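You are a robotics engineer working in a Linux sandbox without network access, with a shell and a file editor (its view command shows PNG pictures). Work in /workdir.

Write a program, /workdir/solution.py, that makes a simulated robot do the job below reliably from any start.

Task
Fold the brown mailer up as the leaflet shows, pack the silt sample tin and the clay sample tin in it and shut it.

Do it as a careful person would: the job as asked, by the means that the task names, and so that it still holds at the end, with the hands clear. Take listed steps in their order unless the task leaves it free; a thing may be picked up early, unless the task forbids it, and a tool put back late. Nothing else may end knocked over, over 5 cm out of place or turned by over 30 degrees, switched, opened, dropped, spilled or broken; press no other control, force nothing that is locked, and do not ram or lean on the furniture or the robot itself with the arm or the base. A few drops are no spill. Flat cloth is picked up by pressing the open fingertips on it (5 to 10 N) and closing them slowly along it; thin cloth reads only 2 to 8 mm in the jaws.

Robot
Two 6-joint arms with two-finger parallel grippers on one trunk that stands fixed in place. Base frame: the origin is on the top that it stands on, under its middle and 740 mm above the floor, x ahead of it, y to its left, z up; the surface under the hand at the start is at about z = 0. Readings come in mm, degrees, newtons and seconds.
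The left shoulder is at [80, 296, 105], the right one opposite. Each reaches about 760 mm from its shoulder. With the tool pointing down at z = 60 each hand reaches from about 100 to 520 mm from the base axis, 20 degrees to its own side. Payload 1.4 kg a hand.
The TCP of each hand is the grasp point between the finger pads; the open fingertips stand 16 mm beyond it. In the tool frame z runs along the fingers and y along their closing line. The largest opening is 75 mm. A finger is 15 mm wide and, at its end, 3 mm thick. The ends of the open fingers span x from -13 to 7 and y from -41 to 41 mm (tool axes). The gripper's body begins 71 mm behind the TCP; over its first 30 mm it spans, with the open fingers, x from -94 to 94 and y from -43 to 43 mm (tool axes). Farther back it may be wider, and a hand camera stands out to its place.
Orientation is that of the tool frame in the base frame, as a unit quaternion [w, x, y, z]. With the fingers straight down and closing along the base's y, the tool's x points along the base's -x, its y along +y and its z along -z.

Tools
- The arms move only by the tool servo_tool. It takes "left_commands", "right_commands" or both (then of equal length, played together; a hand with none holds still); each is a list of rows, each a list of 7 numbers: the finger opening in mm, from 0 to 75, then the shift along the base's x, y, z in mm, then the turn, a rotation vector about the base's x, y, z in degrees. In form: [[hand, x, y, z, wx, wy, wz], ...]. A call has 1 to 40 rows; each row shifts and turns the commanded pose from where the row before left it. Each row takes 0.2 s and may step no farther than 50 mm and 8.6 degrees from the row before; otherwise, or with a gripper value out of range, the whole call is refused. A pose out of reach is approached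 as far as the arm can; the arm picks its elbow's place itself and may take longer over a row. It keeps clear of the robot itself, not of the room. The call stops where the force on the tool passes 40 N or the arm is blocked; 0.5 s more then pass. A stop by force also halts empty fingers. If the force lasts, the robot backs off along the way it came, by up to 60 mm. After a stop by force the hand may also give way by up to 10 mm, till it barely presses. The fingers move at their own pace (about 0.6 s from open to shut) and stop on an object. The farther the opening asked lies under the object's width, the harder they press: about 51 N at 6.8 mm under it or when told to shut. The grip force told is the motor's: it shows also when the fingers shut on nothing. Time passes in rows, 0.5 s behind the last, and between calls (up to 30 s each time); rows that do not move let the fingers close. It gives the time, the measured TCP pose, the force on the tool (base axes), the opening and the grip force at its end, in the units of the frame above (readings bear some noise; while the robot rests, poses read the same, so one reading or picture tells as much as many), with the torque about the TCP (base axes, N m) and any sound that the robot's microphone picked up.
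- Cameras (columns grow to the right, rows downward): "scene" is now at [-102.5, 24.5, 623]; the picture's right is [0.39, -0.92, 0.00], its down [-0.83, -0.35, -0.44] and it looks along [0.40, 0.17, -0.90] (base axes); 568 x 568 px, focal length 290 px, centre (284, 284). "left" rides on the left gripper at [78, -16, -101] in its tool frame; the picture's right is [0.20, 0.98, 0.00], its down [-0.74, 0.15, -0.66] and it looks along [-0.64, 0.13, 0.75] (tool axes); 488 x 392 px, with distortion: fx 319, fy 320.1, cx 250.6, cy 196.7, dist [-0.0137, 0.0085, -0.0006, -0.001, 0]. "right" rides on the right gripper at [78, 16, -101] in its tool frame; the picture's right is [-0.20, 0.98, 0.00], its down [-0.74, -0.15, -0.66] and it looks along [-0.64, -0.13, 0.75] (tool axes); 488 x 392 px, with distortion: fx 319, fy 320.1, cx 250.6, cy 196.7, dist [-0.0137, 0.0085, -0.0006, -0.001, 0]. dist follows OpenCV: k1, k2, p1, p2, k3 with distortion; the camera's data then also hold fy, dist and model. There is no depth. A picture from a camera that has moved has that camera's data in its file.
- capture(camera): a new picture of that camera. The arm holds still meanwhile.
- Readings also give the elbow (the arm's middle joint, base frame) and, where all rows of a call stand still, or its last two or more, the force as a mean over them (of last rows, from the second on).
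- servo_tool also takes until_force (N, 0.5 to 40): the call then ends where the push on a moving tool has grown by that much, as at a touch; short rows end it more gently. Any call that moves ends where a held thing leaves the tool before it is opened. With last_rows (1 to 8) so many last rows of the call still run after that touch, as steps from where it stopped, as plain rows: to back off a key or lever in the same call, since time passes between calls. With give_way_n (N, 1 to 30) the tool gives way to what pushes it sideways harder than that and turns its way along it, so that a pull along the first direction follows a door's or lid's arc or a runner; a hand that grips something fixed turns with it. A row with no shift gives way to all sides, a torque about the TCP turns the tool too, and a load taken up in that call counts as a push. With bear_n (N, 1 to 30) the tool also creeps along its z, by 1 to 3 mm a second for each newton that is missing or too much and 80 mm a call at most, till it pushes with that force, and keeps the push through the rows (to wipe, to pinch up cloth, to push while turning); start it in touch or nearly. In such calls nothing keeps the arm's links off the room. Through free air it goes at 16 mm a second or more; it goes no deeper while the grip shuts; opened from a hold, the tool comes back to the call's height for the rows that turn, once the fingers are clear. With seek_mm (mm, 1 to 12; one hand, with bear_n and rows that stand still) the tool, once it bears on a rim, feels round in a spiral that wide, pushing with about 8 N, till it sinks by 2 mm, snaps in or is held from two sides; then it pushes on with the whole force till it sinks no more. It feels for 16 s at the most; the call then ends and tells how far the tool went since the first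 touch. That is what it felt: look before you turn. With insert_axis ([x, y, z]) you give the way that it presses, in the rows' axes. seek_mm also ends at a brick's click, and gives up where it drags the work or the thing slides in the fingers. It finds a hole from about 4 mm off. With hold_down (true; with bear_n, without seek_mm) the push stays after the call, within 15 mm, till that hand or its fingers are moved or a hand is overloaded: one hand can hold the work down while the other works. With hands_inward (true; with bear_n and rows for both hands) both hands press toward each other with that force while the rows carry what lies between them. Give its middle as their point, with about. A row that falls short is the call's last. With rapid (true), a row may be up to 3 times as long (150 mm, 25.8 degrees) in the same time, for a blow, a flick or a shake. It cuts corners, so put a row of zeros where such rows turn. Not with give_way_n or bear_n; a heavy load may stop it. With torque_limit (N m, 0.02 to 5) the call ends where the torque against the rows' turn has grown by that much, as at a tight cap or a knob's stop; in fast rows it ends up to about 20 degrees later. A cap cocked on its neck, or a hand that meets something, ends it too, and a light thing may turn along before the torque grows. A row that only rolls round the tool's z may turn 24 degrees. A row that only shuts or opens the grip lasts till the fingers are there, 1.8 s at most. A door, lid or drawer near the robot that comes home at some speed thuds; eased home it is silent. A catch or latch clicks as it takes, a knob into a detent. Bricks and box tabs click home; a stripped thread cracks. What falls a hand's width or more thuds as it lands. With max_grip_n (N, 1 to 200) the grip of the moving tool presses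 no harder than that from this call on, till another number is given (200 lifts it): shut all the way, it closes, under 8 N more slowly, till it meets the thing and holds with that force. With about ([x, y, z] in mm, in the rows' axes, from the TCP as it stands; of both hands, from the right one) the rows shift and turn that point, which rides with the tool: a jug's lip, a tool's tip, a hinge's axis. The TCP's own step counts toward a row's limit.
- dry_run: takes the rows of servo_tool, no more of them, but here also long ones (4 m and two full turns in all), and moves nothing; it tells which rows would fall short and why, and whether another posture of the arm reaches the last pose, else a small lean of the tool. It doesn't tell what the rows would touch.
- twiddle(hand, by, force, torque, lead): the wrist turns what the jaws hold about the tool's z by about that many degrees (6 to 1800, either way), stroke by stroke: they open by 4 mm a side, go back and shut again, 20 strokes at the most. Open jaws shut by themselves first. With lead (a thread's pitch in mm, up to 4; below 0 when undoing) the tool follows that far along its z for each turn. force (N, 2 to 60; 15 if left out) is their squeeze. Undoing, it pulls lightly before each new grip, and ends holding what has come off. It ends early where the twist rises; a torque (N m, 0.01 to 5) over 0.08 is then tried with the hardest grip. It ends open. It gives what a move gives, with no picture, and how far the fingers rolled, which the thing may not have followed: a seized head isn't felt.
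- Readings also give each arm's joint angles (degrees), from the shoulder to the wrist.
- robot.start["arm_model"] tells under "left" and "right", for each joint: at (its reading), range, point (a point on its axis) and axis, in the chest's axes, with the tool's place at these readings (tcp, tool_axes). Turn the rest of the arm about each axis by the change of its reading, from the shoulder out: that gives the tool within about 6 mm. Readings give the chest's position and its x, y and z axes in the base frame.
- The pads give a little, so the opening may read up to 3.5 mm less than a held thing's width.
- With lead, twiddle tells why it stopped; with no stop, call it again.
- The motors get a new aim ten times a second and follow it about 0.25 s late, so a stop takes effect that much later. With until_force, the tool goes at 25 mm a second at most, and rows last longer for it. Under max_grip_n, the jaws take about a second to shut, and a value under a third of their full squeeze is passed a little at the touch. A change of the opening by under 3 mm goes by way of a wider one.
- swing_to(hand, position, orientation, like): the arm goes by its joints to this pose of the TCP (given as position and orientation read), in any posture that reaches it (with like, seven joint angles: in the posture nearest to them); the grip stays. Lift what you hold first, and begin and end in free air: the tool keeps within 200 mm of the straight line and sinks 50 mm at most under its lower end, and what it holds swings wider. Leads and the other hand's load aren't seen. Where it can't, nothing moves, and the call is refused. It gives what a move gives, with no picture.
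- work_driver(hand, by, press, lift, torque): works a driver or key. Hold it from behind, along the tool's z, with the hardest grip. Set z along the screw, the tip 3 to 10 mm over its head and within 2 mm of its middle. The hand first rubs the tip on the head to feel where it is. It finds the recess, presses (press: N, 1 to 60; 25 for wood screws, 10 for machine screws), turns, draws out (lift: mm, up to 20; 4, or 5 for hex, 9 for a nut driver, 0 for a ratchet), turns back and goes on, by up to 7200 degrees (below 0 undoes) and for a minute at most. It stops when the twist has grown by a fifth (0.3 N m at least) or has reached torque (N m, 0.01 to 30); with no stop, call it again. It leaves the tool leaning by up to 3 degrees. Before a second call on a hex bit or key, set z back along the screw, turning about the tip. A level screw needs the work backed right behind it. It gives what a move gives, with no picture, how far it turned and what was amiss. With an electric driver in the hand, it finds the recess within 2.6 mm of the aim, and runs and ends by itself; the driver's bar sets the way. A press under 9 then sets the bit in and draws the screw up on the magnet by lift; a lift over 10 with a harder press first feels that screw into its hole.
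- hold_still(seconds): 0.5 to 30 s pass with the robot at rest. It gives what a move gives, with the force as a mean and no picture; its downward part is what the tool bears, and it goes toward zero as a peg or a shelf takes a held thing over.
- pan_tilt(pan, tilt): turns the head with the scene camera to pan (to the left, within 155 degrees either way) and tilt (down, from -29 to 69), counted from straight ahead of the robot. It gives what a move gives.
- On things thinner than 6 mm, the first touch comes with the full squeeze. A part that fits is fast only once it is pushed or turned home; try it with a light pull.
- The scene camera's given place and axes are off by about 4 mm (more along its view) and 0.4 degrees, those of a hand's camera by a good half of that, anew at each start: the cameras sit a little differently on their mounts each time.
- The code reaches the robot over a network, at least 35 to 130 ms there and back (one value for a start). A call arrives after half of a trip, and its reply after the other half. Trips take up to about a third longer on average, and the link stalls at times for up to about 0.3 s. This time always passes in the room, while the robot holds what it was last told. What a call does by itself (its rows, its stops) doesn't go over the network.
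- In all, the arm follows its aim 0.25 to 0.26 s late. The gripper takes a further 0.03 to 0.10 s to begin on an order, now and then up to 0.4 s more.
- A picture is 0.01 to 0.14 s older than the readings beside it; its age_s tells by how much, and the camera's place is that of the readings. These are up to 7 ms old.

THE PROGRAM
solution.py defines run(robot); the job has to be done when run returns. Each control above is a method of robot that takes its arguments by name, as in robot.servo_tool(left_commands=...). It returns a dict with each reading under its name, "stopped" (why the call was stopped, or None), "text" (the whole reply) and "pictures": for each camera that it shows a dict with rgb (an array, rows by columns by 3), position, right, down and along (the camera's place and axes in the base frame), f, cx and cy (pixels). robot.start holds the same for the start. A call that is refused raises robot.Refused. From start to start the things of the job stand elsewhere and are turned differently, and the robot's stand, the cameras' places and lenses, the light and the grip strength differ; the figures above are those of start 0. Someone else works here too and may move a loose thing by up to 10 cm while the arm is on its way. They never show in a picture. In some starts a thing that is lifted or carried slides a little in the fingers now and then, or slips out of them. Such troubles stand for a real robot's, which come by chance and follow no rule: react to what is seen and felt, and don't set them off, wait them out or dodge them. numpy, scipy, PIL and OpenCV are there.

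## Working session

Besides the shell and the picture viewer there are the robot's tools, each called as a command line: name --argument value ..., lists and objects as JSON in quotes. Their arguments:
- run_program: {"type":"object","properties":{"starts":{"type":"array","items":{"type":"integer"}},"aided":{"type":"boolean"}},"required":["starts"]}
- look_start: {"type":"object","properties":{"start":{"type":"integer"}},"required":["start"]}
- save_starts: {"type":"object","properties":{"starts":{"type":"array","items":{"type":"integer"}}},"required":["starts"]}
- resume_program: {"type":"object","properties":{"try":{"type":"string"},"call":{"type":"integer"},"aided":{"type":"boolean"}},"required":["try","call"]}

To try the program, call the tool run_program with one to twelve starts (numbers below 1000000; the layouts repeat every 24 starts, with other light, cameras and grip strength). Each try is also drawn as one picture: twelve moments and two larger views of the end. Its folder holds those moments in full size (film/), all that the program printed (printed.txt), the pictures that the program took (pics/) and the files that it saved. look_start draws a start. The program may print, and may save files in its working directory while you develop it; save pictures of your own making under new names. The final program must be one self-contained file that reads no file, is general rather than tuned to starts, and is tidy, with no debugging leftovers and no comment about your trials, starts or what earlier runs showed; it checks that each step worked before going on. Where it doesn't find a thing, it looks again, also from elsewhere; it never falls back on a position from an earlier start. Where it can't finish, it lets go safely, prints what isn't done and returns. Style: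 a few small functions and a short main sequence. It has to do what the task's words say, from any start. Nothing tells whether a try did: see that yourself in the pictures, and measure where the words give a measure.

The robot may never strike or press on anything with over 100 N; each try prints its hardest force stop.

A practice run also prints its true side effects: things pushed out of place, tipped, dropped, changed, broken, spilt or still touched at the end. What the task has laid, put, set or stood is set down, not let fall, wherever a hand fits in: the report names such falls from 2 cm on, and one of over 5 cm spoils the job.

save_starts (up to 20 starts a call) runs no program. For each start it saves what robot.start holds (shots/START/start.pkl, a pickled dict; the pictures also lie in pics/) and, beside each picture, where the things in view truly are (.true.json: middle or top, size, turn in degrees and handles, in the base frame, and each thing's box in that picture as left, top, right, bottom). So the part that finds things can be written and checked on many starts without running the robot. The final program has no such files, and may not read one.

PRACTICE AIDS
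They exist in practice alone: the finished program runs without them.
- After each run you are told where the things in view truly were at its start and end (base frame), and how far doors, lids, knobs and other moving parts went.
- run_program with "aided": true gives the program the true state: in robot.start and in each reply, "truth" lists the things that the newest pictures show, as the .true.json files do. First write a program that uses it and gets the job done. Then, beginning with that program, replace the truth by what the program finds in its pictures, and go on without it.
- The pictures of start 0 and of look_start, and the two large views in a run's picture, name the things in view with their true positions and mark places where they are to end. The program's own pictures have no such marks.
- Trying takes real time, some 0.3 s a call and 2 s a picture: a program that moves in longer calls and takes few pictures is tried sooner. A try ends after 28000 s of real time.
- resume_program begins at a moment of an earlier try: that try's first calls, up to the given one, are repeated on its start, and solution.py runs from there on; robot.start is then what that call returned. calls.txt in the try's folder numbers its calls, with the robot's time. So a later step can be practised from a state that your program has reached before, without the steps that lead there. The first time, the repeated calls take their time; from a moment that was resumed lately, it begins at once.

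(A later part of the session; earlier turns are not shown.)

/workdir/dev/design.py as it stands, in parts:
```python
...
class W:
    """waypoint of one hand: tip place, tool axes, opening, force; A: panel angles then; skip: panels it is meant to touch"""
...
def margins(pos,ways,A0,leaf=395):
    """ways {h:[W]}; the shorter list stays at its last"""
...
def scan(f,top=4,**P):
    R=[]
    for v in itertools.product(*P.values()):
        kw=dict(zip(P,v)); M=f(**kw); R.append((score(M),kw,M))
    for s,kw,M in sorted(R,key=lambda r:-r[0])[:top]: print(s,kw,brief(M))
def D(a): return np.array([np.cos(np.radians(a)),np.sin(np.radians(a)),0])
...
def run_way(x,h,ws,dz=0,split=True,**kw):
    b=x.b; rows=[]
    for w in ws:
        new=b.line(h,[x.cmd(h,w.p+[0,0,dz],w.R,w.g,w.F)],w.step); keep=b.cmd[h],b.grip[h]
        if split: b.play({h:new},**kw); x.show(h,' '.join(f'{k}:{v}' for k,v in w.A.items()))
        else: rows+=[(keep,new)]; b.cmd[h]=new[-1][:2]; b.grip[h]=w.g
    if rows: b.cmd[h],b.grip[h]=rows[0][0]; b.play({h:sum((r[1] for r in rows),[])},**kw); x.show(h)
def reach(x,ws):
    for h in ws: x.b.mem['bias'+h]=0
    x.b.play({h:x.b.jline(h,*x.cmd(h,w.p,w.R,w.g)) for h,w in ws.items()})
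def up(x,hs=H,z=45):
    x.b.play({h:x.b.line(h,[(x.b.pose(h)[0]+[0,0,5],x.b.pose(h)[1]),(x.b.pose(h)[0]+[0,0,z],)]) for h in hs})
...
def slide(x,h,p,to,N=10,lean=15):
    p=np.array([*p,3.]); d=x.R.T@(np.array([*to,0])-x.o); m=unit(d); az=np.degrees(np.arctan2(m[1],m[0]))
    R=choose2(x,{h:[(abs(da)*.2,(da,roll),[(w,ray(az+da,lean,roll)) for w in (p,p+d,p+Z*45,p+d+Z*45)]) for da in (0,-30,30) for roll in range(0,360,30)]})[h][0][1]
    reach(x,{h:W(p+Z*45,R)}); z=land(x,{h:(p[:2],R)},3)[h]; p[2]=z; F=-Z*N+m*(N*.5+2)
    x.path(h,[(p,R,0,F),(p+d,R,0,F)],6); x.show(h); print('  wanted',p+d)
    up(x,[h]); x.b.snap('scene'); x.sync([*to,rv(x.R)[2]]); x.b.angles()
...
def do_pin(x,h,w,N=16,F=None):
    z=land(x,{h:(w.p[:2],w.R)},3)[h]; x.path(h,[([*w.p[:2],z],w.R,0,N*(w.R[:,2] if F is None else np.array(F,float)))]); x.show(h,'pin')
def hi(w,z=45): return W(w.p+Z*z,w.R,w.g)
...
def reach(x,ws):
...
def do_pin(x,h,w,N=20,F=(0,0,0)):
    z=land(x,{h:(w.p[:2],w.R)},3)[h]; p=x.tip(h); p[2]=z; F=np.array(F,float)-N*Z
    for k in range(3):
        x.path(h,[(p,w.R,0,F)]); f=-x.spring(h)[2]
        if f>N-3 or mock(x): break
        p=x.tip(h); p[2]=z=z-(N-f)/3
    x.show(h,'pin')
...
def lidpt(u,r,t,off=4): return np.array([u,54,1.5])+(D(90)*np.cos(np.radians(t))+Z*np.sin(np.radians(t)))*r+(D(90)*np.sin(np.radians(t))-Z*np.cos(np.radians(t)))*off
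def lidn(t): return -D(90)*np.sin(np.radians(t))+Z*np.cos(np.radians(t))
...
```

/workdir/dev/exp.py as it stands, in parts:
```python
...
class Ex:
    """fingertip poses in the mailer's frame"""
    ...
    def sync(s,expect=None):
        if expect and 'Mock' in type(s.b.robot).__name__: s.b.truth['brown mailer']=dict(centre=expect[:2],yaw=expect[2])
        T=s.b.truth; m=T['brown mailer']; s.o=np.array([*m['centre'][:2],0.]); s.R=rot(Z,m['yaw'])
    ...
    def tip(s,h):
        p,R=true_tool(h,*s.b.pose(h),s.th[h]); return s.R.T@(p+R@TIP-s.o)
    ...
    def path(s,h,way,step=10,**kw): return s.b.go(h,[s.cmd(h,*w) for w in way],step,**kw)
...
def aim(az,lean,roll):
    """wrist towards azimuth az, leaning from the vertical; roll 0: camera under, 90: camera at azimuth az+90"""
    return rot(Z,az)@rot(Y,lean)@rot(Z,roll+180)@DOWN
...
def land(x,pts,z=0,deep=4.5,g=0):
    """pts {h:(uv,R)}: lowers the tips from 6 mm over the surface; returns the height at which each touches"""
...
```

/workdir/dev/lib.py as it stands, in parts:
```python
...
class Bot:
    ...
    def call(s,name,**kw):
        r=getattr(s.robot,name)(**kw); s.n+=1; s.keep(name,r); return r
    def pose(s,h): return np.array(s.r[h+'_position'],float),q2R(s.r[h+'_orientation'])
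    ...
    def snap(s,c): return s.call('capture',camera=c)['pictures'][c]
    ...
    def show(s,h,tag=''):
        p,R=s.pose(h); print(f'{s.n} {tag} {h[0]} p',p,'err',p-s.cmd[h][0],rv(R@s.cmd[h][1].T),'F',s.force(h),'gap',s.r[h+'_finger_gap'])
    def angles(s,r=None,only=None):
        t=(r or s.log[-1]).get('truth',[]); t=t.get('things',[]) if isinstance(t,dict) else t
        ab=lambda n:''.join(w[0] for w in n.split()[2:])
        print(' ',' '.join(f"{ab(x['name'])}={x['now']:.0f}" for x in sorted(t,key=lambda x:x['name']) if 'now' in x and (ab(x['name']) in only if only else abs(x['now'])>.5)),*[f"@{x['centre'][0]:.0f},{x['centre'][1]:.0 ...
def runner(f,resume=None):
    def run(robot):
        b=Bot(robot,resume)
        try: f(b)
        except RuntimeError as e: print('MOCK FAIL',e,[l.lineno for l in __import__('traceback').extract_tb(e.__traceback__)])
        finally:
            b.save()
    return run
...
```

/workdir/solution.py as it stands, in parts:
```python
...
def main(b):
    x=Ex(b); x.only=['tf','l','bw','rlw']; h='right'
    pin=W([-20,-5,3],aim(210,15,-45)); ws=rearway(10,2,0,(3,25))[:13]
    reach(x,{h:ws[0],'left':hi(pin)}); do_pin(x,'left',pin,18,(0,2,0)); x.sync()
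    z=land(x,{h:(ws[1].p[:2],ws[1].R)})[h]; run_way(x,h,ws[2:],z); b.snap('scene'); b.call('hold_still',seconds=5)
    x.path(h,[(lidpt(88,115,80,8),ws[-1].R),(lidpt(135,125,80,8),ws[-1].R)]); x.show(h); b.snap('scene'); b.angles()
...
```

resume_program --try "028_start18" --call 13 --aided true

```text
start 18: the program ran to its end; ended at 66 s after 22 calls; force stops 0; side effects: mailer is still touched; picture: runs/039_start18/film.png
truly, at the start (base frame, mm): brown mailer middle [149.0, 2.0, 2.0], turned -61.0 degrees; silt sample tin middle [273.0, 283.0, 12.0], turned -64.0 degrees; brown mailer inside top [152.0, 4.0, 3.0], turned -61.0 degrees; clay sample tin middle [274.0, -199.0, 12.0], turned -17.0 degrees; brown mailer tuck flap middle [357.0, 117.0, 2.0], turned to -0.0 degrees (shut 90.0, open 0.0); brown mailer left lid wing middle [244.0, 165.0, 2.0], turned to 0.0 degrees (shut 90.0, open 0.0); brown mailer right inner wall middle [234.0, -153.0, 2.0], turned to 0.0 degrees (shut 90.0, open 0.0); brown mailer lid middle [290.0, 80.0, 2.0], turned to -0.0 degrees (shut 90.0, open 0.0); brown mailer right wall top middle [220.0, -126.0, 2.0], turned to 0.0 degrees (shut 90.0, open 0.0); mailer leaflet middle [522.0, 22.0, 133.0], turned -93.0 degrees; brown mailer right back ear middle [271.0, -54.0, 2.0], turned to 0.0 degrees (shut 90.0, open 0.0); brown mailer right outer wall middle [205.0, -99.0, 2.0], turned to -0.0 degrees (shut 90.0, open 0.0); brown mailer left back ear middle [167.0, 136.0, 2.0], turned to 0.0 degrees (shut 90.0, open 0.0); brown mailer right lid wing middle [338.0, -5.0, 2.0], turned to 0.0 degrees (shut 90.0, open 0.0); brown mailer back wall middle [220.0, 42.0, 2.0], turned to -0.0 degrees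 (shut 90.0, open 0.0); brown mailer right front ear middle [131.0, -131.0, 2.0], turned to -0.0 degrees (shut 90.0, open 0.0)
truly, at the end (base frame, mm): brown mailer middle [97.0, 6.0, 2.0], turned -81.0 degrees; clay sample tin middle [274.0, -199.0, 12.0], turned -17.0 degrees; brown mailer front wall middle [16.0, -7.0, 2.0], turned to 0.0 degrees (shut 90.0, open 0.0); brown mailer left outer wall middle [79.0, 120.0, 2.0], turned to 0.2 degrees (shut 90.0, open 0.0); brown mailer back wall middle [177.0, 18.0, 2.0], turned to 0.0 degrees (shut 90.0, open 0.0); brown mailer left front ear middle [1.0, 101.0, 2.0], turned to 0.0 degrees (shut 90.0, open 0.0); brown mailer left wall top middle [74.0, 151.0, 2.0], turned to -0.0 degrees (shut 90.0, open 0.0); brown mailer right back ear middle [192.0, -89.0, 2.0], turned to 0.0 degrees (shut 90.0, open 0.0); brown mailer right outer wall middle [114.0, -109.0, 2.0], turned to 0.0 degrees (shut 90.0, open 0.0); brown mailer right front ear middle [34.0, -114.0, 2.0], turned to 0.0 degrees (shut 90.0, open 0.0); brown mailer left inner wall middle [70.0, 181.0, 2.0], turned to -0.0 degrees (shut 90.0, open 0.0); brown mailer right wall top middle [119.0, -139.0, 2.0], turned to -0.0 degrees (shut 90.0, open 0.0); brown mailer right lid wing middle [272.0, -65.0, 2.0], turned to 0.1 degrees (shut 90.0, open 0.0); brown mailer right inner wall middle [124.0, -169.0, 2.0], turned to 0.0 degrees (shut 90.0, open 0.0); brown mailer lid middle [256.0, 30.0, 2.0], turned to -0.0 degrees (shut 90.0, open 0.0); brown mailer left lid wing middle [242.0, 126.0, 2.0], turned to 0.1 degrees (shut 90.0, open 0.0)
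truly, parts that move: brown mailer tuck flap turns from 90 (shut) to 0 (open) degrees: -0 at the start, -0 to 0.1 on the way, 0.1 at the end; brown mailer left lid wing turns from 90 (shut) to 0 (open) degrees: 0 at the start, 0 to 0.1 on the way, 0.1 at the end; brown mailer right inner wall turns from 90 (shut) to 0 (open) degrees: 0 at the start, 0 to 0 on the way, 0 at the end; brown mailer lid turns from 90 (shut) to 0 (open) degrees: -0 at the start, -0.1 to 0.9 on the way, -0 at the end; brown mailer right wall top turns from 90 (shut) to 0 (open) degrees: 0 at the start, 0 to 0 on the way, -0 at the end; brown mailer right back ear turns from 90 (shut) to 0 (open) degrees: 0 at the start, 0 to 0 on the way, 0 at the end; brown mailer right outer wall turns from 90 (shut) to 0 (open) degrees: -0 at the start, -0 to 0.1 on the way, 0 at the end; brown mailer left back ear turns from 90 (shut) to 0 (open) degrees: 0 at the start, 0 to 0 on the way, 0 at the end
17 land 3.7 l [-19.3  -5.5   2.8] F [  1.6   3.4 -14.5]  bw=0 l=-0 rlw=0 tf=-0 @96,6,2 -81 t0
18 pin l [-19.9  -6.2   2.5] F [ -0.1   2.2 -15.5]  bw=0 l=-0 rlw=0 tf=-0 @96,6,2 -81 t0
20 land 1.3 r [ 87.3 212.8   0.7] F [-1.4 -1.3 -9.3]  bw=0 l=-0 rlw=0 tf=0 @97,6,2 -81 t0
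21  r [ 85.3 205.5   1.8] F [-3.4 -8.8 -3.2]  bw=0 l=-0 rlw=0 tf=0 @97,6,2 -81 t0
22 bw:4 r [ 85.6 206.6   8.2] F [-1.7 -5.3  7.4]  bw=1 l=1 rlw=0 tf=0 @96,6,2 -81 t0
23 bw:10 r [ 84.8 184.9  28.2] F [0.7 0.8 4.8]  bw=0 l=-0 rlw=0 tf=0 @96,6,2 -81 t0
24 bw:18 r [ 84.5 178.6  48.6] F [1.2 1.  5.2]  bw=0 l=-0 rlw=0 tf=0 @96,6,2 -81 t0
25 bw:26 r [ 86.  170.4  67.8] F [1.4 0.8 4.4]  bw=0 l=-0 rlw=0 tf=0 @96,6,2 -81 t0
26 bw:35 r [ 86.8 162.2  87.3] F [1.1 0.6 3.8]  bw=0 l=-0 rlw=0 tf=0 @96,6,2 -81 t0
27 bw:45 r [ 88.  149.8 105.6] F [2.2 1.  4.9]  bw=0 l=-0 rlw=0 @97,6,2 -81 t0
28 bw:55 r [ 88.  138.5 108.8] F [0.7 0.4 0.7]  bw=0 l=-0 rlw=0 @97,6,2 -81 t0
29 bw:70 r [ 87.1 106.  113.4] F [1.1 0.2 1. ]  bw=0 l=-0 rlw=0 @97,6,2 -81 t0
30 bw:85 r [ 88.6  67.3 114.2] F [0.3 0.3 0. ]  bw=0 rlw=0 @97,6,2 -81 t0
31 bw:100 r [ 86.9  33.9 111.7] F [-0.4 -0.3 -1.3]  bw=0 l=-0 @97,6,2 -81 t0
34  r [134.4  83.4 119.7] F [ 5.6  1.3 11.5]  bw=0 rlw=0 @97,6,2 -81 t0
   @97,6,2 -81 t0
```

```bash
cd /workdir; cat >> dev/design.py <<'EOF'
def padoff(R,d,g):
    """from the middle between the tips to the inner face of the finger on side d, negated"""
    y=R[:,1]; return -y*np.sign(y@d)*g/2
def rearway(l0,l1,s1,N=5,roll=-90,u=92,r=112,s=1,g=50,az1=24,u1=100):
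    n=np.array([.4*s,.915]); k=('rlw','llw'); A=lambda t:{'bw':t}; rad=lambda t:D(90)*np.cos(np.radians(t))+Z*np.sin(np.radians(t)); Lu=lambda u:205-(u-77)*19/43-54; L=Lu(u)
    R=lambda t:rot(Y,s*np.interp(t,[30,75],[0,s1]))@aim(90-s*np.interp(t,[20,70],[24,az1]),np.interp(t,[0,40,90],[l0,l1,l1]),roll*s); pt=lambda t,q,uu=u:np.array([uu*s,54,0])+rad(t)*q; N_=lambda t:X*n[0]+rad(t)*n[1]
    Wp=lambda p,t,*a,**kw:W(p+padoff(R(t),D(90),g),R(t),g,*a,**kw)
    w=[Wp(pt(0,L)+N_(0)*7+Z*45,0),Wp(pt(0,L)+N_(0)*7,0),Wp(pt(0,L)-Z*1.5,0,-(N+4)*N_(0),skip=k,step=2)]
    w+=[Wp(pt(t,L)-Z*.5,t,-N*f*N_(t)+1.3*rad(t+90),A(t),k,4) for t,f in((4,1),(10,1),(18,1),(26,1),(35,.9),(45,.8))]
    w+=[Wp(pt(t,Lu(uu),uu)-Z*h+D(90)*1,t,1.3*rad(t+90),A(t),k,6) for t,h,uu in((57,8,u+3),(70,18,u1),(85,25,u1))]
    k+=('l',); w+=[Wp(lidpt(uu*s,q,t,1.5),t,f*rad(t+90),A(t),k,6) for t,q,uu,f in((97,r,u1-3,2),)]
    return w
EOF
cat > /tmp/s.py <<'EOF'
import sys; sys.path.insert(0,'/workdir/dev')
from design import *
pos=(96,6,-81)
scan(lambda l1,s1,az1,u1:margins(pos,{'right':rearway(7,l1,s1,az1=az1,u1=u1),'left':[W([-20,-5,3],aim(210,15,-45),skip=('b',))]},{}),top=6,l1=[-5,5],s1=[15,30,40],az1=[0,24],u1=[95,103])
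EOF
time python3 /tmp/s.py
```

```text
12 {'l1': -5, 's1': 40, 'az1': 24, 'u1': 95} jr=(17,0,3) cr=(7,8,'tf',[-27,-32,-10]) cl=(15,12,'l',[7,43,-62]) sl=(12,12)
12 {'l1': -5, 's1': 40, 'az1': 24, 'u1': 103} jr=(17,0,3) cr=(7,8,'tf',[-27,-32,-10]) cl=(15,12,'l',[7,43,-62]) sl=(12,12)
10 {'l1': 5, 's1': 40, 'az1': 0, 'u1': 95} jr=(16,7,3) cr=(5,9,'tf',[-40,-39,-28]) cl=(15,12,'l',[7,43,-62]) sl=(12,12) sb=(19,12)
10 {'l1': 5, 's1': 40, 'az1': 0, 'u1': 103} jr=(16,7,3) cr=(5,9,'tf',[-40,-39,-28]) cl=(15,12,'l',[7,43,-62]) sl=(12,12) sb=(23,12)
10 {'l1': 5, 's1': 40, 'az1': 24, 'u1': 95} jr=(16,7,3) cr=(5,8,'tf',[-27,-32,-10]) cl=(15,12,'l',[7,43,-62]) sl=(12,12)
10 {'l1': 5, 's1': 40, 'az1': 24, 'u1': 103} jr=(16,7,3) cr=(5,8,'tf',[-27,-32,-10]) cl=(15,12,'l',[7,43,-62]) sl=(12,12)
real	0m4.169s
user	0m4.295s
sys	0m0.044s
```

```bash
cd /workdir; sed -i 's/np.interp(t,\[30,75\],\[0,s1\])/np.interp(t,[35,72],[0,s1])/' dev/design.py; sed -i 's/ws=rearway(10,2,0,(3,25))\[:13\]/ws=rearway(7,2,38,az1=12,u1=100)/; s/x.path(h,\[(lidpt(88,115,80,8).*x.show(h);/x.path(h,[(x.tip(h)+[5,30,0],ws[-1].R,50),(x.tip(h)+[50,30,20],ws[-1].R,50)]); x.show(h);/' solution.py; cat solution.py; python3 dev/mock.py 028_start18 13
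```

```text
import sys; sys.path.insert(0,'/workdir/dev')
from design import *
def main(b):
    x=Ex(b); x.only=['tf','l','bw','rlw']; h='right'
    pin=W([-20,-5,3],aim(210,15,-45)); ws=rearway(7,2,38,az1=12,u1=100)
    reach(x,{h:ws[0],'left':hi(pin)}); do_pin(x,'left',pin,18,(0,2,0)); x.sync()
    z=land(x,{h:(ws[1].p[:2],ws[1].R)})[h]; run_way(x,h,ws[2:],z); b.snap('scene'); b.call('hold_still',seconds=5)
    x.path(h,[(x.tip(h)+[5,30,0],ws[-1].R,50),(x.tip(h)+[50,30,20],ws[-1].R,50)]); x.show(h); b.snap('scene'); b.angles()
run=runner(main,('028_start18',13))
 
mock time 37 calls 37
```

```bash
cd /workdir; sed -i 's/z=land(x,{h:(ws\[1\].p\[:2\],ws\[1\].R)})\[h\];/z=land(x,{h:(ws[1].p[:2],ws[1].R)},z=ws[1].p[2],g=50)[h]-ws[1].p[2];/' solution.py; python3 dev/mock.py 028_start18 13
```

```text
 
mock time 37 calls 37
```

resume_program --try "028_start18" --call 13 --aided true

```text
start 18: the program ran to its end; ended at 58 s after 18 calls; force stops 0; side effects: mailer is still touched; picture: runs/040_start18/film.png
truly, at the start (base frame, mm): brown mailer middle [149.0, 2.0, 2.0], turned -61.0 degrees; silt sample tin middle [273.0, 283.0, 12.0], turned -64.0 degrees; brown mailer inside top [152.0, 4.0, 3.0], turned -61.0 degrees; clay sample tin middle [274.0, -199.0, 12.0], turned -17.0 degrees; brown mailer tuck flap middle [357.0, 117.0, 2.0], turned to -0.0 degrees (shut 90.0, open 0.0); brown mailer left lid wing middle [244.0, 165.0, 2.0], turned to 0.0 degrees (shut 90.0, open 0.0); brown mailer right inner wall middle [234.0, -153.0, 2.0], turned to 0.0 degrees (shut 90.0, open 0.0); brown mailer lid middle [290.0, 80.0, 2.0], turned to -0.0 degrees (shut 90.0, open 0.0); brown mailer right wall top middle [220.0, -126.0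, 2.0], turned to 0.0 degrees (shut 90.0, open 0.0); mailer leaflet middle [522.0, 22.0, 133.0], turned -93.0 degrees; brown mailer right back ear middle [271.0, -54.0, 2.0], turned to 0.0 degrees (shut 90.0, open 0.0); brown mailer right outer wall middle [205.0, -99.0, 2.0], turned to -0.0 degrees (shut 90.0, open 0.0); brown mailer left back ear middle [167.0, 136.0, 2.0], turned to 0.0 degrees (shut 90.0, open 0.0); brown mailer right lid wing middle [338.0, -5.0, 2.0], turned to 0.0 degrees (shut 90.0, open 0.0); brown mailer back wall middle [220.0, 42.0, 2.0], turned to -0.0 degrees (shut 90.0, open 0.0); brown mailer right front ear middle [131.0, -131.0, 2.0], turned to -0.0 degrees (shut 90.0, open 0.0)
truly, at the end (base frame, mm): brown mailer middle [97.0, 6.0, 2.0], turned -81.0 degrees; brown mailer inside top [100.0, 6.0, 3.0], turned -81.0 degrees; brown mailer front wall middle [16.0, -7.0, 2.0], turned to 0.1 degrees (shut 90.0, open 0.0); brown mailer left outer wall middle [79.0, 120.0, 2.0], turned to 0.2 degrees (shut 90.0, open 0.0); brown mailer back wall middle [177.0, 18.0, 2.0], turned to 0.4 degrees (shut 90.0, open 0.0); brown mailer left front ear middle [1.0, 101.0, 2.0], turned to 0.0 degrees (shut 90.0, open 0.0); brown mailer left back ear middle [159.0, 125.0, 2.0], turned to 0.0 degrees (shut 90.0, open 0.0); brown mailer left wall top middle [74.0, 151.0, 2.0], turned to -0.0 degrees (shut 90.0, open 0.0); brown mailer right outer wall middle [114.0, -109.0, 2.0], turned to 0.0 degrees (shut 90.0, open 0.0); brown mailer right wall top middle [119.0, -139.0, 2.0], turned to -0.0 degrees (shut 90.0, open 0.0); brown mailer right back ear middle [192.0, -89.0, 2.0], turned to 0.0 degrees (shut 90.0, open 0.0); brown mailer right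 inner wall middle [124.0, -169.0, 2.0], turned to 0.0 degrees (shut 90.0, open 0.0); brown mailer right front ear middle [34.0, -114.0, 2.0], turned to 0.0 degrees (shut 90.0, open 0.0); brown mailer left inner wall middle [69.0, 181.0, 2.0], turned to -0.0 degrees (shut 90.0, open 0.0); brown mailer lid middle [256.0, 30.0, 2.0], turned to -0.6 degrees (shut 90.0, open 0.0); brown mailer left lid wing middle [242.0, 126.0, 2.0], turned to 0.0 degrees (shut 90.0, open 0.0)
truly, parts that move: brown mailer tuck flap turns from 90 (shut) to 0 (open) degrees: -0 at the start, -0 to 0.2 on the way, 0.2 at the end; brown mailer left lid wing turns from 90 (shut) to 0 (open) degrees: 0 at the start, 0 to 0 on the way, 0 at the end; brown mailer right inner wall turns from 90 (shut) to 0 (open) degrees: 0 at the start, 0 to 0 on the way, 0 at the end; brown mailer lid turns from 90 (shut) to 0 (open) degrees: -0 at the start, -0.6 to 8.5 on the way, -0.6 at the end; brown mailer right wall top turns from 90 (shut) to 0 (open) degrees: 0 at the start, 0 to 0 on the way, -0 at the end; brown mailer right back ear turns from 90 (shut) to 0 (open) degrees: 0 at the start, 0 to 0 on the way, 0 at the end; brown mailer right outer wall turns from 90 (shut) to 0 (open) degrees: -0 at the start, -0 to 0.1 on the way, 0 at the end; brown mailer left back ear turns from 90 (shut) to 0 (open) degrees: 0 at the start, 0 to 0 on the way, 0 at the end
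17 land 3.3 l [-19.4  -4.1   2.6] F [  0.9   2.1 -11.8]  bw=0 l=-0 rlw=0 tf=-0 @96,6,2 -81 t0
18 pin l [-20.   -4.4   2.1] F [ -0.    1.5 -16. ]  bw=0 l=-0 rlw=0 tf=-0 @96,6,2 -81 t0
20 land 4.1 r [ 84.5 182.4   3.5] F [ 0.6 -1.1 -9.7]  bw=0 l=-0 rlw=0 tf=0 @96,6,2 -81 t0
21  r [ 82.3 175.3   4.3] F [-3.5 -9.1 -4.2]  bw=0 l=-0 rlw=-0 tf=0 @96,6,2 -81 t0
22 bw:4 r [ 82.4 176.4  11.7] F [-3.  -4.8  3.3]  bw=2 l=1 rlw=1 tf=0 @96,6,2 -81 t0
23 bw:10 r [ 82.4 174.7  26. ] F [-3.2 -5.1  4.3]  bw=5 l=4 rlw=2 tf=0 @96,6,2 -81 t0
24 bw:18 r [ 82.4 170.1  44.6] F [-3.3 -5.5  4.3]  bw=10 l=8 rlw=5 tf=0 @96,6,2 -81 t0
25 bw:26 r [ 79.2 147.6  63.9] F [-1.  -0.2  4.8]  bw=0 l=-1 rlw=0 tf=0 @96,6,2 -81 t0
26 bw:35 r [ 78.2 135.8  82.7] F [0.2 0.7 3.7]  bw=0 l=-1 rlw=0 tf=0 @96,6,2 -81 t0
27 bw:45 r [ 82.8 120.2 103.5] F [-0.3  0.2  2.6]  bw=0 l=-1 rlw=0 @96,6,2 -81 t0
28 bw:57 r [ 89.7 103.7 115.2] F [ 0.3 -0.3  2.5]  bw=0 l=-1 rlw=0 @96,6,2 -81 t0
29 bw:70 r [ 95.9  74.  118.5] F [-0.5 -0.2  0.6]  bw=0 rlw=0 @96,6,2 -81 t0
30 bw:85 r [ 97.2  37.3 119.1] F [0.7 0.2 1.6]  bw=0 l=-1 @97,6,2 -81 t0
   ! 31 None ['right hand out of reach, approached as far as the arm can: row 5 (row 5: the arm would meet the other arm; short by 4.0 mm and 0.0 degrees)']
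MOCK FAIL blocked [84, 7, 44, 54]
```

```bash
cd /workdir; tail -3 runs/038_start18/calls.txt; cat >> dev/design.py <<'EOF'
def rearway2(az,l0,l1,side,t0=8,N=4,roll=180,u=90,r=110,s=1):
    """lifts lid and back wall by the raised rear edge of a wing"""
    L=205-(u-77)*19/43-54; n=np.array([.4*s,.915]); k=('rlw','llw'); A=lambda t:{'bw':t}; rad=lambda t:D(90)*np.cos(np.radians(t))+Z*np.sin(np.radians(t))
    R=lambda t:rot(Y,s*np.interp(t,[0,45],[side[0],side[1]]))@aim(90-s*az,np.interp(t,[0,45,90],[l0,l1,l1]),roll); pt=lambda t,q,uu=u:np.array([uu*s,54,0])+rad(t)*q; N_=lambda t:X*n[0]+rad(t)*n[1]
    h0=L*np.sin(np.radians(t0))-3
    w=[W(pt(0,L+16)+Z*50,R(0)),W(pt(0,L+16)+Z*3,R(0)),W(pt(t0,L+3)-Z*h0,R(0),0,-N*N_(0),skip=k,step=3)]
    w+=[W(pt(t,L+3)-Z*h0,R(t),0,-N*f*N_(t)+1.3*rad(t+90),A(t),k,4) for t,f in((16,1),(26,1),(35,.8),(45,.5))]
    w+=[W(pt(t,L)-Z*h+D(90)*6,R(t),0,1.3*rad(t+90),A(t),k,6) for t,h in((57,20),(70,27),(85,32))]
    k+=('l',); w+=[W(lidpt(uu*s,q,t,6),R(t),0,f*rad(t+90),A(t),k,6) for t,q,uu,f in((95,r,u-3,2),(120,r-5,u-10,2),(140,r-10,u-18,4))]
    return w
EOF
cat > solution.py <<'EOF'
import sys; sys.path.insert(0,'/workdir/dev')
from design import *
def main(b):
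    x=Ex(b); x.only=['tf','l','bw','rlw']; h='right'
    ws=rearway2(10,8,0,(15,28))[:11]
    x.path(h,[(x.tip(h)+[0,0,30],x.R.T@b.pose(h)[1],74)]); reach(x,{h:ws[0]})
    run_way(x,h,ws[1:],1); b.snap('scene'); b.call('hold_still',seconds=5)
    x.path(h,[(lidpt(88,115,80,8),ws[-1].R),(lidpt(135,125,80,8),ws[-1].R)]); x.show(h); b.snap('scene'); b.angles()
run=runner(main,('038_start18',45))
EOF
python3 dev/mock.py 038_start18 45
```

```text
43 70.1 s servo_tool
44 71.9 s servo_tool
45 72.0 s capture
  MOCK call 46 {'joint right': (7.1, 3)} 
mock time 26 calls 61
```

resume_program --try "038_start18" --call 45 --aided true

```text
start 18: the program ran to its end; ended at 104 s after 16 calls; force stops 0; side effects: mailer is still touched; picture: runs/041_start18/film.png
truly, at the start (base frame, mm): brown mailer middle [149.0, 2.0, 2.0], turned -61.0 degrees; silt sample tin middle [273.0, 283.0, 12.0], turned -64.0 degrees; brown mailer inside top [152.0, 4.0, 3.0], turned -61.0 degrees; clay sample tin middle [274.0, -199.0, 12.0], turned -17.0 degrees; brown mailer tuck flap middle [357.0, 117.0, 2.0], turned to -0.0 degrees (shut 90.0, open 0.0); brown mailer left lid wing middle [244.0, 165.0, 2.0], turned to 0.0 degrees (shut 90.0, open 0.0); brown mailer right inner wall middle [234.0, -153.0, 2.0], turned to 0.0 degrees (shut 90.0, open 0.0); brown mailer lid middle [290.0, 80.0, 2.0], turned to -0.0 degrees (shut 90.0, open 0.0); brown mailer right wall top middle [220.0, -126.0, 2.0], turned to 0.0 degrees (shut 90.0, open 0.0); mailer leaflet middle [522.0, 22.0, 133.0], turned -93.0 degrees; brown mailer right back ear middle [271.0, -54.0, 2.0], turned to 0.0 degrees (shut 90.0, open 0.0); brown mailer right outer wall middle [205.0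, -99.0, 2.0], turned to -0.0 degrees (shut 90.0, open 0.0); brown mailer left back ear middle [167.0, 136.0, 2.0], turned to 0.0 degrees (shut 90.0, open 0.0); brown mailer right lid wing middle [338.0, -5.0, 2.0], turned to 0.0 degrees (shut 90.0, open 0.0); brown mailer back wall middle [220.0, 42.0, 2.0], turned to -0.0 degrees (shut 90.0, open 0.0); brown mailer right front ear middle [131.0, -131.0, 2.0], turned to -0.0 degrees (shut 90.0, open 0.0)
truly, at the end (base frame, mm): brown mailer middle [96.0, 6.0, 2.0], turned -82.0 degrees; clay sample tin middle [274.0, -199.0, 12.0], turned -17.0 degrees; brown mailer back wall middle [174.0, 17.0, 12.0], turned to 22.8 degrees (shut 90.0, open 0.0); brown mailer front wall middle [15.0, -6.0, 2.0], turned to 0.1 degrees (shut 90.0, open 0.0); brown mailer right lid wing middle [242.0, -71.0, 67.0], turned to 0.6 degrees (shut 90.0, open 0.0); brown mailer left outer wall middle [79.0, 120.0, 2.0], turned to 0.3 degrees (shut 90.0, open 0.0); brown mailer left front ear middle [1.0, 101.0, 2.0], turned to 0.0 degrees (shut 90.0, open 0.0); brown mailer left wall top middle [74.0, 151.0, 2.0], turned to -0.0 degrees (shut 90.0, open 0.0); brown mailer right back ear middle [189.0, -90.0, 12.0], turned to 0.0 degrees (shut 90.0, open 0.0); brown mailer right outer wall middle [113.0, -109.0, 2.0], turned to 0.1 degrees (shut 90.0, open 0.0); brown mailer lid middle [228.0, 25.0, 67.0], turned to 33.6 degrees (shut 90.0, open 0.0); brown mailer right front ear middle [32.0, -113.0, 2.0], turned to 0.0 degrees (shut 90.0, open 0.0); brown mailer left inner wall middle [70.0, 181.0, 2.0], turned to -0.0 degrees (shut 90.0, open 0.0); brown mailer right wall top middle [117.0, -140.0, 2.0], turned to -0.1 degrees (shut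 90.0, open 0.0); brown mailer left lid wing middle [214.0, 121.0, 67.0], turned to 0.0 degrees (shut 90.0, open 0.0); brown mailer right inner wall middle [121.0, -170.0, 2.0], turned to 0.0 degrees (shut 90.0, open 0.0)
truly, parts that move: brown mailer tuck flap turns from 90 (shut) to 0 (open) degrees: -0 at the start, -0 to 4.8 on the way, 0.7 at the end; brown mailer left lid wing turns from 90 (shut) to 0 (open) degrees: 0 at the start, 0 to 0 on the way, 0 at the end; brown mailer right inner wall turns from 90 (shut) to 0 (open) degrees: 0 at the start, 0 to 0 on the way, 0 at the end; brown mailer lid turns from 90 (shut) to 0 (open) degrees: -0 at the start, -0.1 to 66.4 on the way, 33.6 at the end; brown mailer right wall top turns from 90 (shut) to 0 (open) degrees: 0 at the start, -0.1 to 0 on the way, -0.1 at the end; brown mailer right back ear turns from 90 (shut) to 0 (open) degrees: 0 at the start, 0 to 0 on the way, 0 at the end; brown mailer right outer wall turns from 90 (shut) to 0 (open) degrees: -0 at the start, -0 to 0.1 on the way, 0.1 at the end; brown mailer left back ear turns from 90 (shut) to 0 (open) degrees: 0 at the start, 0 to 0 on the way, 0 at the end
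48  r [ 90.8 216.1   4.8] F [-1.3 -0.5 -1.7]  bw=3 l=8 rlw=0 tf=1 @96,6,2 -81 t0
49  r [ 89.1 200.8   4. ] F [-1.2 -2.9  0.1]  bw=3 l=8 rlw=-1 tf=1 @96,6,2 -81 t0
50 bw:16 r [ 88.5 197.   23.1] F [-0.1 -2.6  4. ]  bw=6 l=15 rlw=-1 tf=1 @96,6,2 -81 t0
51 bw:26 r [ 88.  187.2  47.5] F [ 0.2 -2.3  1.9]  bw=12 l=22 rlw=0 tf=1 @96,6,2 -81 t0
52 bw:35 r [ 88.4 175.9  67.1] F [ 1.7 -2.2  3.7]  bw=17 l=27 rlw=2 tf=1 @96,6,2 -82 t0
53 bw:45 r [ 89.1 161.7  87.3] F [-0.2 -2.   0.7]  bw=24 l=30 rlw=3 tf=1 @96,6,2 -82 t0
54 bw:57 r [ 89.  145.9 102.4] F [-0.8 -2.4 -0.4]  bw=32 l=31 rlw=4 tf=1 @96,6,2 -82 t0
55 bw:70 r [ 88.7 118.4 110.4] F [-1.3 -3.4 -1.9]  bw=30 l=50 rlw=5 tf=1 @96,6,2 -82 t0
56 bw:85 r [ 87.8  80.7 113.8] F [-1.3 -3.4 -3. ]  bw=42 l=61 rlw=6 tf=1 @96,6,2 -82 t0
57 bw:95 r [ 85.1  54.6 112.8] F [-0.5 -2.8 -2.5]  bw=52 l=66 rlw=4 tf=1 @96,6,2 -82 t0
60  r [134.7  85.8 120.9] F [4.  0.5 7.3]  bw=23 l=34 rlw=1 @96,6,2 -82 t0
  bw=23 l=34 rlw=1 @96,6,2 -82 t0
```

```bash
cd /workdir; cat >> dev/design.py <<'EOF'
def rearway2(az,l0,l1,side,N=4,roll=180,u=98,r=118,s=1,h0=6):
    """lifts lid and back wall by the rear edge of a wing that stands a little off the table"""
    L=205-(u-77)*1.06*19/43-54; n=np.array([.4*s,.915]); k=('rlw','llw'); A=lambda t:{'bw':t}; rad=lambda t:D(90)*np.cos(np.radians(t))+Z*np.sin(np.radians(t))
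    R=lambda t:rot(Y,s*np.interp(t,[0,45],[side[0],side[1]]))@aim(90-s*az,np.interp(t,[0,45,90],[l0,l1,l1]),roll); pt=lambda t,q,uu=u:np.array([uu*s,54,0])+rad(t)*q+rad(t+90)*7; N_=lambda t:X*n[0]+rad(t)*n[1]
    w=[W(pt(0,L+18)+Z*45,R(0)),W(pt(0,L+18)-Z*7,R(0)),W(pt(0,L+5)-Z*h0,R(0),0,-(N+1)*N_(0),skip=k,step=3)]
    w+=[W(pt(t,L-1)-Z*h+D(90)*5,R(t),0,-N*f*N_(t)+1.3*rad(t+90)+Z*2*(t<60),A(t),k,4) for t,f,h in((8,1,h0),(18,1,h0),(30,.9,h0),(42,.6,h0),(55,.3,h0+1),(70,0,11),(85,0,18))]
    k+=('l',); w+=[W(lidpt(uu*s,q,t,o),R(t),0,f*rad(t+90),A(t),k,6) for t,q,uu,f,o in((100,r,u-5,2,2),(120,r-10,u-18,2,5),(140,r-20,u-28,4,6))]
    return w
EOF
cat > solution.py <<'EOF'
import sys; sys.path.insert(0,'/workdir/dev')
from design import *
def main(b):
    x=Ex(b); x.only=['tf','l','bw','rlw']; h='right'
    pin=W([-20,-5,3],aim(210,15,-45)); ws=rearway2(10,8,0,(12,25))[:11]
    reach(x,{h:ws[0],'left':hi(pin)}); do_pin(x,'left',pin,18,(0,2,0)); x.sync()
    z=land(x,{h:(ws[1].p[:2],ws[1].R)})[h]; run_way(x,h,ws[2:],z); b.snap('scene'); b.call('hold_still',seconds=10); x.show(h)
    x.path(h,[(lidpt(98,122,80,4),ws[-1].R),(lidpt(98,125,65,4),ws[-1].R),(lidpt(145,125,65,4),ws[-1].R)]); x.show(h); b.snap('scene'); b.angles()
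run=runner(main,('034_start18',84))
EOF
python3 dev/mock.py 034_start18 84
```

```text
 
mock time 39 calls 106
```

resume_program --try "034_start18" --call 84 --aided true

```text
start 18: the program ran to its end; ended at 179 s after 20 calls; force stops 0; side effects: mailer is still touched; picture: runs/042_start18/film.png
truly, at the start (base frame, mm): brown mailer middle [149.0, 2.0, 2.0], turned -61.0 degrees; silt sample tin middle [273.0, 283.0, 12.0], turned -64.0 degrees; brown mailer inside top [152.0, 4.0, 3.0], turned -61.0 degrees; clay sample tin middle [274.0, -199.0, 12.0], turned -17.0 degrees; brown mailer tuck flap middle [357.0, 117.0, 2.0], turned to -0.0 degrees (shut 90.0, open 0.0); brown mailer left lid wing middle [244.0, 165.0, 2.0], turned to 0.0 degrees (shut 90.0, open 0.0); brown mailer right inner wall middle [234.0, -153.0, 2.0], turned to 0.0 degrees (shut 90.0, open 0.0); brown mailer lid middle [290.0, 80.0, 2.0], turned to -0.0 degrees (shut 90.0, open 0.0); brown mailer right wall top middle [220.0, -126.0, 2.0], turned to 0.0 degrees (shut 90.0, open 0.0); mailer leaflet middle [522.0, 22.0, 133.0], turned -93.0 degrees; brown mailer right back ear middle [271.0, -54.0, 2.0], turned to 0.0 degrees (shut 90.0, open 0.0); brown mailer right outer wall middle [205.0, -99.0, 2.0], turned to -0.0 degrees (shut 90.0, open 0.0); brown mailer left back ear middle [167.0, 136.0, 2.0], turned to 0.0 degrees (shut 90.0, open 0.0); brown mailer right lid wing middle [338.0, -5.0, 2.0], turned to 0.0 degrees (shut 90.0, open 0.0); brown mailer back wall middle [220.0, 42.0, 2.0], turned to -0.0 degrees (shut 90.0, open 0.0); brown mailer right front ear middle [131.0, -131.0, 2.0], turned to -0.0 degrees (shut 90.0, open 0.0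)
truly, at the end (base frame, mm): brown mailer middle [105.0, 9.0, 2.0], turned -81.0 degrees; silt sample tin middle [273.0, 283.0, 12.0], turned -64.0 degrees; clay sample tin middle [274.0, -199.0, 12.0], turned -17.0 degrees; brown mailer right lid wing middle [240.0, -66.0, 86.0], turned to 27.1 degrees (shut 90.0, open 0.0); brown mailer front wall middle [25.0, -3.0, 2.0], turned to 0.0 degrees (shut 90.0, open 0.0); brown mailer back wall middle [178.0, 20.0, 21.0], turned to 46.2 degrees (shut 90.0, open 0.0); brown mailer left outer wall middle [88.0, 124.0, 2.0], turned to 0.1 degrees (shut 90.0, open 0.0); brown mailer left front ear middle [10.0, 104.0, 2.0], turned to 0.0 degrees (shut 90.0, open 0.0); brown mailer right back ear middle [193.0, -87.0, 20.0], turned to 0.1 degrees (shut 90.0, open 0.0); brown mailer left wall top middle [83.0, 154.0, 2.0], turned to -0.0 degrees (shut 90.0, open 0.0); brown mailer right outer wall middle [123.0, -106.0, 2.0], turned to 0.0 degrees (shut 90.0, open 0.0); brown mailer right front ear middle [43.0, -110.0, 2.0], turned to 0.0 degrees (shut 90.0, open 0.0); brown mailer lid middle [232.0, 28.0, 80.0], turned to 0.9 degrees (shut 90.0, open 0.0); brown mailer left inner wall middle [79.0, 184.0, 2.0], turned to -0.0 degrees (shut 90.0, open 0.0); brown mailer tuck flap middle [278.0, 35.0, 139.0], turned to 13.8 degrees (shut 90.0, open 0.0); brown mailer left lid wing middle [213.0, 122.0, 85.0], turned to 21.8 degrees (shut 90.0, open 0.0)
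truly, parts that move: brown mailer tuck flap turns from 90 (shut) to 0 (open) degrees: -0 at the start, -0 to 13.9 on the way, 13.8 at the end; brown mailer left lid wing turns from 90 (shut) to 0 (open) degrees: 0 at the start, 0 to 21.8 on the way, 21.8 at the end; brown mailer right inner wall turns from 90 (shut) to 0 (open) degrees: 0 at the start, 0 to 0 on the way, 0 at the end; brown mailer lid turns from 90 (shut) to 0 (open) degrees: -0 at the start, -0 to 13.1 on the way, 0.9 at the end; brown mailer right wall top turns from 90 (shut) to 0 (open) degrees: 0 at the start, 0 to 0 on the way, -0 at the end; brown mailer right back ear turns from 90 (shut) to 0 (open) degrees: 0 at the start, 0 to 0.1 on the way, 0.1 at the end; brown mailer right outer wall turns from 90 (shut) to 0 (open) degrees: -0 at the start, -0 to -0 on the way, 0 at the end; brown mailer left back ear turns from 90 (shut) to 0 (open) degrees: 0 at the start, 0 to 0.1 on the way, 0.1 at the end
88 land 3.3 l [-20.7  -4.8   2.5] F [  1.5   2.7 -12.5]  bw=-0 l=0 rlw=20 tf=14 @105,9,2 -81 t0
89 pin l [-21.6  -5.2   2.4] F [ -0.1   1.8 -15.6]  bw=0 l=0 rlw=20 tf=14 @105,9,2 -81 t0
91 land 2.4 r [ 99.2 209.7   1.7] F [ -1.8  -3.1 -11.2]  bw=0 l=0 rlw=20 tf=14 @106,9,2 -81 t0
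92  r [ 96.5 201.6   3.5] F [ 0.  -6.5 -2. ]  bw=0 l=0 rlw=20 tf=14 @106,9,2 -81 t0
93 bw:8 r [ 96.6 200.3  20.2] F [ 1.1 -5.   4. ]  bw=4 l=4 rlw=22 tf=14 @105,9,2 -81 t0
94 bw:18 r [ 96.6 194.2  44.5] F [ 0.6 -5.5  0.9]  bw=10 l=9 rlw=25 tf=14 @105,9,2 -81 t0
95 bw:30 r [ 96.7 180.5  70.2] F [ 0.4 -4.8  0.6]  bw=18 l=13 rlw=33 tf=14 @105,9,2 -81 t0
96 bw:42 r [ 97.8 161.9  94.1] F [-1.2 -4.2 -3. ]  bw=29 l=13 rlw=35 tf=14 @105,9,2 -81 t0
97 bw:55 r [ 97.6 139.7 113.2] F [-1.8 -4.1 -4.4]  bw=40 l=13 rlw=40 tf=14 @105,9,2 -81 t0
98 bw:70 r [ 99.  104.2 124.5] F [-2.3 -3.9 -7.7]  bw=54 l=12 rlw=46 tf=14 @105,9,2 -81 t0
99 bw:85 r [100.4  66.2 123.4] F [-4.3 -3.4 -9.5]  bw=71 l=9 rlw=47 tf=14 @105,9,2 -81 t0
100 bw:100 r [ 98.6  32.6 117.9] F [ -5.2  -3.  -10.5]  bw=87 l=9 rlw=50 tf=14 @105,9,2 -81 t0
102  r [ 98.5  32.2 117.7] F [-4.7 -2.8 -9.6]  bw=88 l=8 rlw=50 tf=14 @105,9,2 -81 t0
103  r [146.6 112.7 111.7] F [-2.3 -1.8 -6.8]  bw=46 l=1 rlw=27 tf=14 @105,9,2 -81 t0
  bw=46 l=1 rlw=27 tf=14 @105,9,2 -81 t0
```

```bash
cd /workdir; tail -1 runs/042_start18/calls.txt; cat >> dev/design.py <<'EOF'
def lidway(roll,l0,l1,az0,az1,r=85,u=62,t0=46):
    R=lambda t:aim(np.interp(t,[60,130],[az0,az1]),np.interp(t,[60,130],[l0,l1]),roll); A=lambda t:{'bw':t}; k=('l',); t1=t0-10
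    w=[W(lidpt(150,r,t1),R(0),A=A(t0)),W(lidpt(u,r,t1),R(0),step=12)]
    w+=[W(lidpt(u,r,t,5),R(t),0,lidn(t)*f,A(t),k,6) for t,f in((t0,0),(70,1.5),(90,3),(115,3),(140,4),(146,5))]
    return w+[W(lidpt(u,r,t,5),R(t),A=A(max(t,85)),skip=k,step=8) for t in(120,100,72)]+[W(lidpt(150,r,72),R(72),step=15)]
EOF
cat > /tmp/s.py <<'EOF'
import sys; sys.path.insert(0,'/workdir/dev')
from design import *
pos=(195,0,-90)
def f(roll,l0,l1,az0,az1):
    w=lidway(roll,l0,l1,az0,az1); w[7].A={'bw':140}; w[7].p=w[6].p
    return margins(pos,{'right':w},{'rlw':20,'llw':0})
scan(f,top=6,roll=[-90,0,90,180,-45],l0=[60,75],l1=[30,45],az0=[0,20],az1=[0,30])
scan(lambda u,v,az,lean,roll:margins(pos,{'left':[W([u,v,3],aim(az,lean,roll),A={'bw':t},skip=('low','b','liw')) for t in (46,90,115,140)]},{}),top=5,u=[-78,-110,-155],v=[-20,20],az=[180,200],lean=[20,40,60],roll=[0,90,-90])
EOF
time python3 /tmp/s.py
```

```text
104 179.3 s capture
-2 {'roll': 0, 'l0': 60, 'l1': 30, 'az0': 0, 'az1': 0} cr=(-1,9,'rlw',[-15,16,-34])
-2 {'roll': 0, 'l0': 60, 'l1': 30, 'az0': 0, 'az1': 30} cr=(-1,9,'tf',[-58,22,-52])
-2 {'roll': 0, 'l0': 60, 'l1': 45, 'az0': 0, 'az1': 0} cr=(-1,9,'rlw',[-30,16,-34])
-2 {'roll': 0, 'l0': 60, 'l1': 45, 'az0': 0, 'az1': 30} cr=(-1,4,'rlw',[-22,16,-34])
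-2 {'roll': 180, 'l0': 60, 'l1': 30, 'az0': 0, 'az1': 30} jr=(3,2,5) cr=(-1,3,'rlw',[-8,-11,-22]) leaf=(6,0)
-2 {'roll': 180, 'l0': 60, 'l1': 45, 'az0': 0, 'az1': 30} jr=(3,2,5) cr=(-1,3,'rlw',[-9,-14,-28]) leaf=(6,0)
38 {'u': -155, 'v': -20, 'az': 180, 'lean': 20, 'roll': 90} cl=(19,2,'llw',[-35,-43,-62])
38 {'u': -155, 'v': 20, 'az': 180, 'lean': 20, 'roll': 90} cl=(19,2,'llw',[7,-43,-62])
38 {'u': -155, 'v': 20, 'az': 200, 'lean': 20, 'roll': 90} cl=(19,2,'llw',[7,-43,-62])
33.0 {'u': -155, 'v': -20, 'az': 200, 'lean': 20, 'roll': 90} jl=(22,0,2) cl=(23,0,'table',[-27,7,-10])
25 {'u': -155, 'v': 20, 'az': 180, 'lean': 40, 'roll': 90} cl=(17,0,'table',[6,7,-10])
real	0m14.562s
user	0m12.891s
sys	0m0.132s
```

```bash
cd /workdir; cat >> dev/design.py <<'EOF'
def lidway(az,l0,l1,s0,s1,roll=180,u=83,t0=46,r=100,h=14):
    L=148; R=lambda t:rot(Y,np.interp(t,[90,130],[s0,s1]))@aim(90-az,np.interp(t,[46,100],[l0,l1]),roll); A=lambda t:{'bw':t}; k=('l','rlw'); e=lambda t,o=5:lidpt(u,L,t,0)-Z*h+D(90)*o
    w=[W(e(t0,25)+[45,0,20],R(0),A=A(t0)),W(e(t0,20),R(0),step=12)]
    w+=[W(e(t),R(t),0,lidn(t)*f,A(t),k,6) for t,f in((t0,0),(65,1.5),(85,2.5))]
    w+=[W(lidpt(uu,q,t,4),R(t),0,lidn(t)*f,A(t),k,6) for t,q,uu,f in((100,126,u-5,2.5),(120,r+10,u-15,3),(140,r,u-20,4),(140,r,u-20,7))]
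    return w+[W(lidpt(uu,q,t,5),R(t),A=A(max(t,85)),skip=k,step=8) for t,q,uu in((120,r+10,u-10),(100,126,u),(75,135,u+3))]+[W(lidpt(145,135,75),R(72),step=15)]
EOF
cat > /tmp/s.py <<'EOF'
import sys; sys.path.insert(0,'/workdir/dev')
from design import *
pos=(195,0,-90)
scan(lambda az,l0,l1,s0,s1:margins(pos,{'right':lidway(az,l0,l1,s0,s1),'left':[W([-155,10,3],aim(180,20,90),skip=('liw','lwt','low'))]},{'rlw':20,'llw':0}),top=6,az=[0,15],l0=[0,10],l1=[0,10],s0=[25,35],s1=[10,25])
EOF
time python3 /tmp/s.py
```

```text
-21 {'az': 0, 'l0': 0, 'l1': 0, 's0': 25, 's1': 10} jr=(19,0,3) cr=(8,5,'tf',[6,9,-16]) leaf=(-21,0) cl=(19,3,'llw',[-86,-43,-62])
-21 {'az': 0, 'l0': 0, 'l1': 0, 's0': 25, 's1': 25} jr=(19,0,3) cr=(10,5,'tf',[6,9,-16]) leaf=(-21,0) cl=(19,3,'llw',[-86,-43,-62])
-21 {'az': 0, 'l0': 0, 'l1': 10, 's0': 25, 's1': 10} jr=(15,12,3) cr=(11,1,'l',[6,7,-10]) leaf=(-21,0) cl=(19,3,'llw',[-86,-43,-62])
-21 {'az': 0, 'l0': 0, 'l1': 10, 's0': 25, 's1': 25} jr=(15,12,3) cr=(11,1,'l',[6,7,-10]) leaf=(-21,0) cl=(19,3,'llw',[-86,-43,-62])
-22 {'az': 15, 'l0': 0, 'l1': 0, 's0': 25, 's1': 10} jr=(19,0,3) cr=(9,5,'tf',[6,9,-16]) leaf=(-22,0) cl=(19,3,'llw',[-86,-43,-62])
-22 {'az': 15, 'l0': 0, 'l1': 0, 's0': 25, 's1': 25} jr=(19,0,3) cr=(10,5,'tf',[6,9,-16]) leaf=(-22,0) cl=(19,3,'llw',[-86,-43,-62])
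real	0m8.847s
user	0m8.496s
sys	0m0.074s
```

```bash
cd /workdir; cat > solution.py <<'EOF'
import sys; sys.path.insert(0,'/workdir/dev')
from design import *
def main(b):
    x=Ex(b); x.only=['tf','l','bw','rlw','low','lwt']; h='right'
    up(x,['left']); x.path(h,[(x.tip(h)+[50,0,0],x.R.T@b.pose(h)[1])],20)
    slide(x,'left',(0,-10),(185,0),14)
    pin=W([-155,10,3],aim(180,20,90)); ws=lidway(5,3,5,25,18)
    reach(x,{h:ws[0],'left':hi(pin)}); do_pin(x,'left',pin,22,(0,2,0)); x.sync()
    run_way(x,h,ws[1:-4]); b.snap('scene')
    for k in range(2): b.call('hold_still',seconds=30); x.show(h)
    run_way(x,h,ws[-4:]); up(x,['left']); b.snap('scene'); b.angles()
run=runner(main,('042_start18',104))
EOF
python3 dev/mock.py 042_start18 104
```

```text
 
mock time 47 calls 136
```

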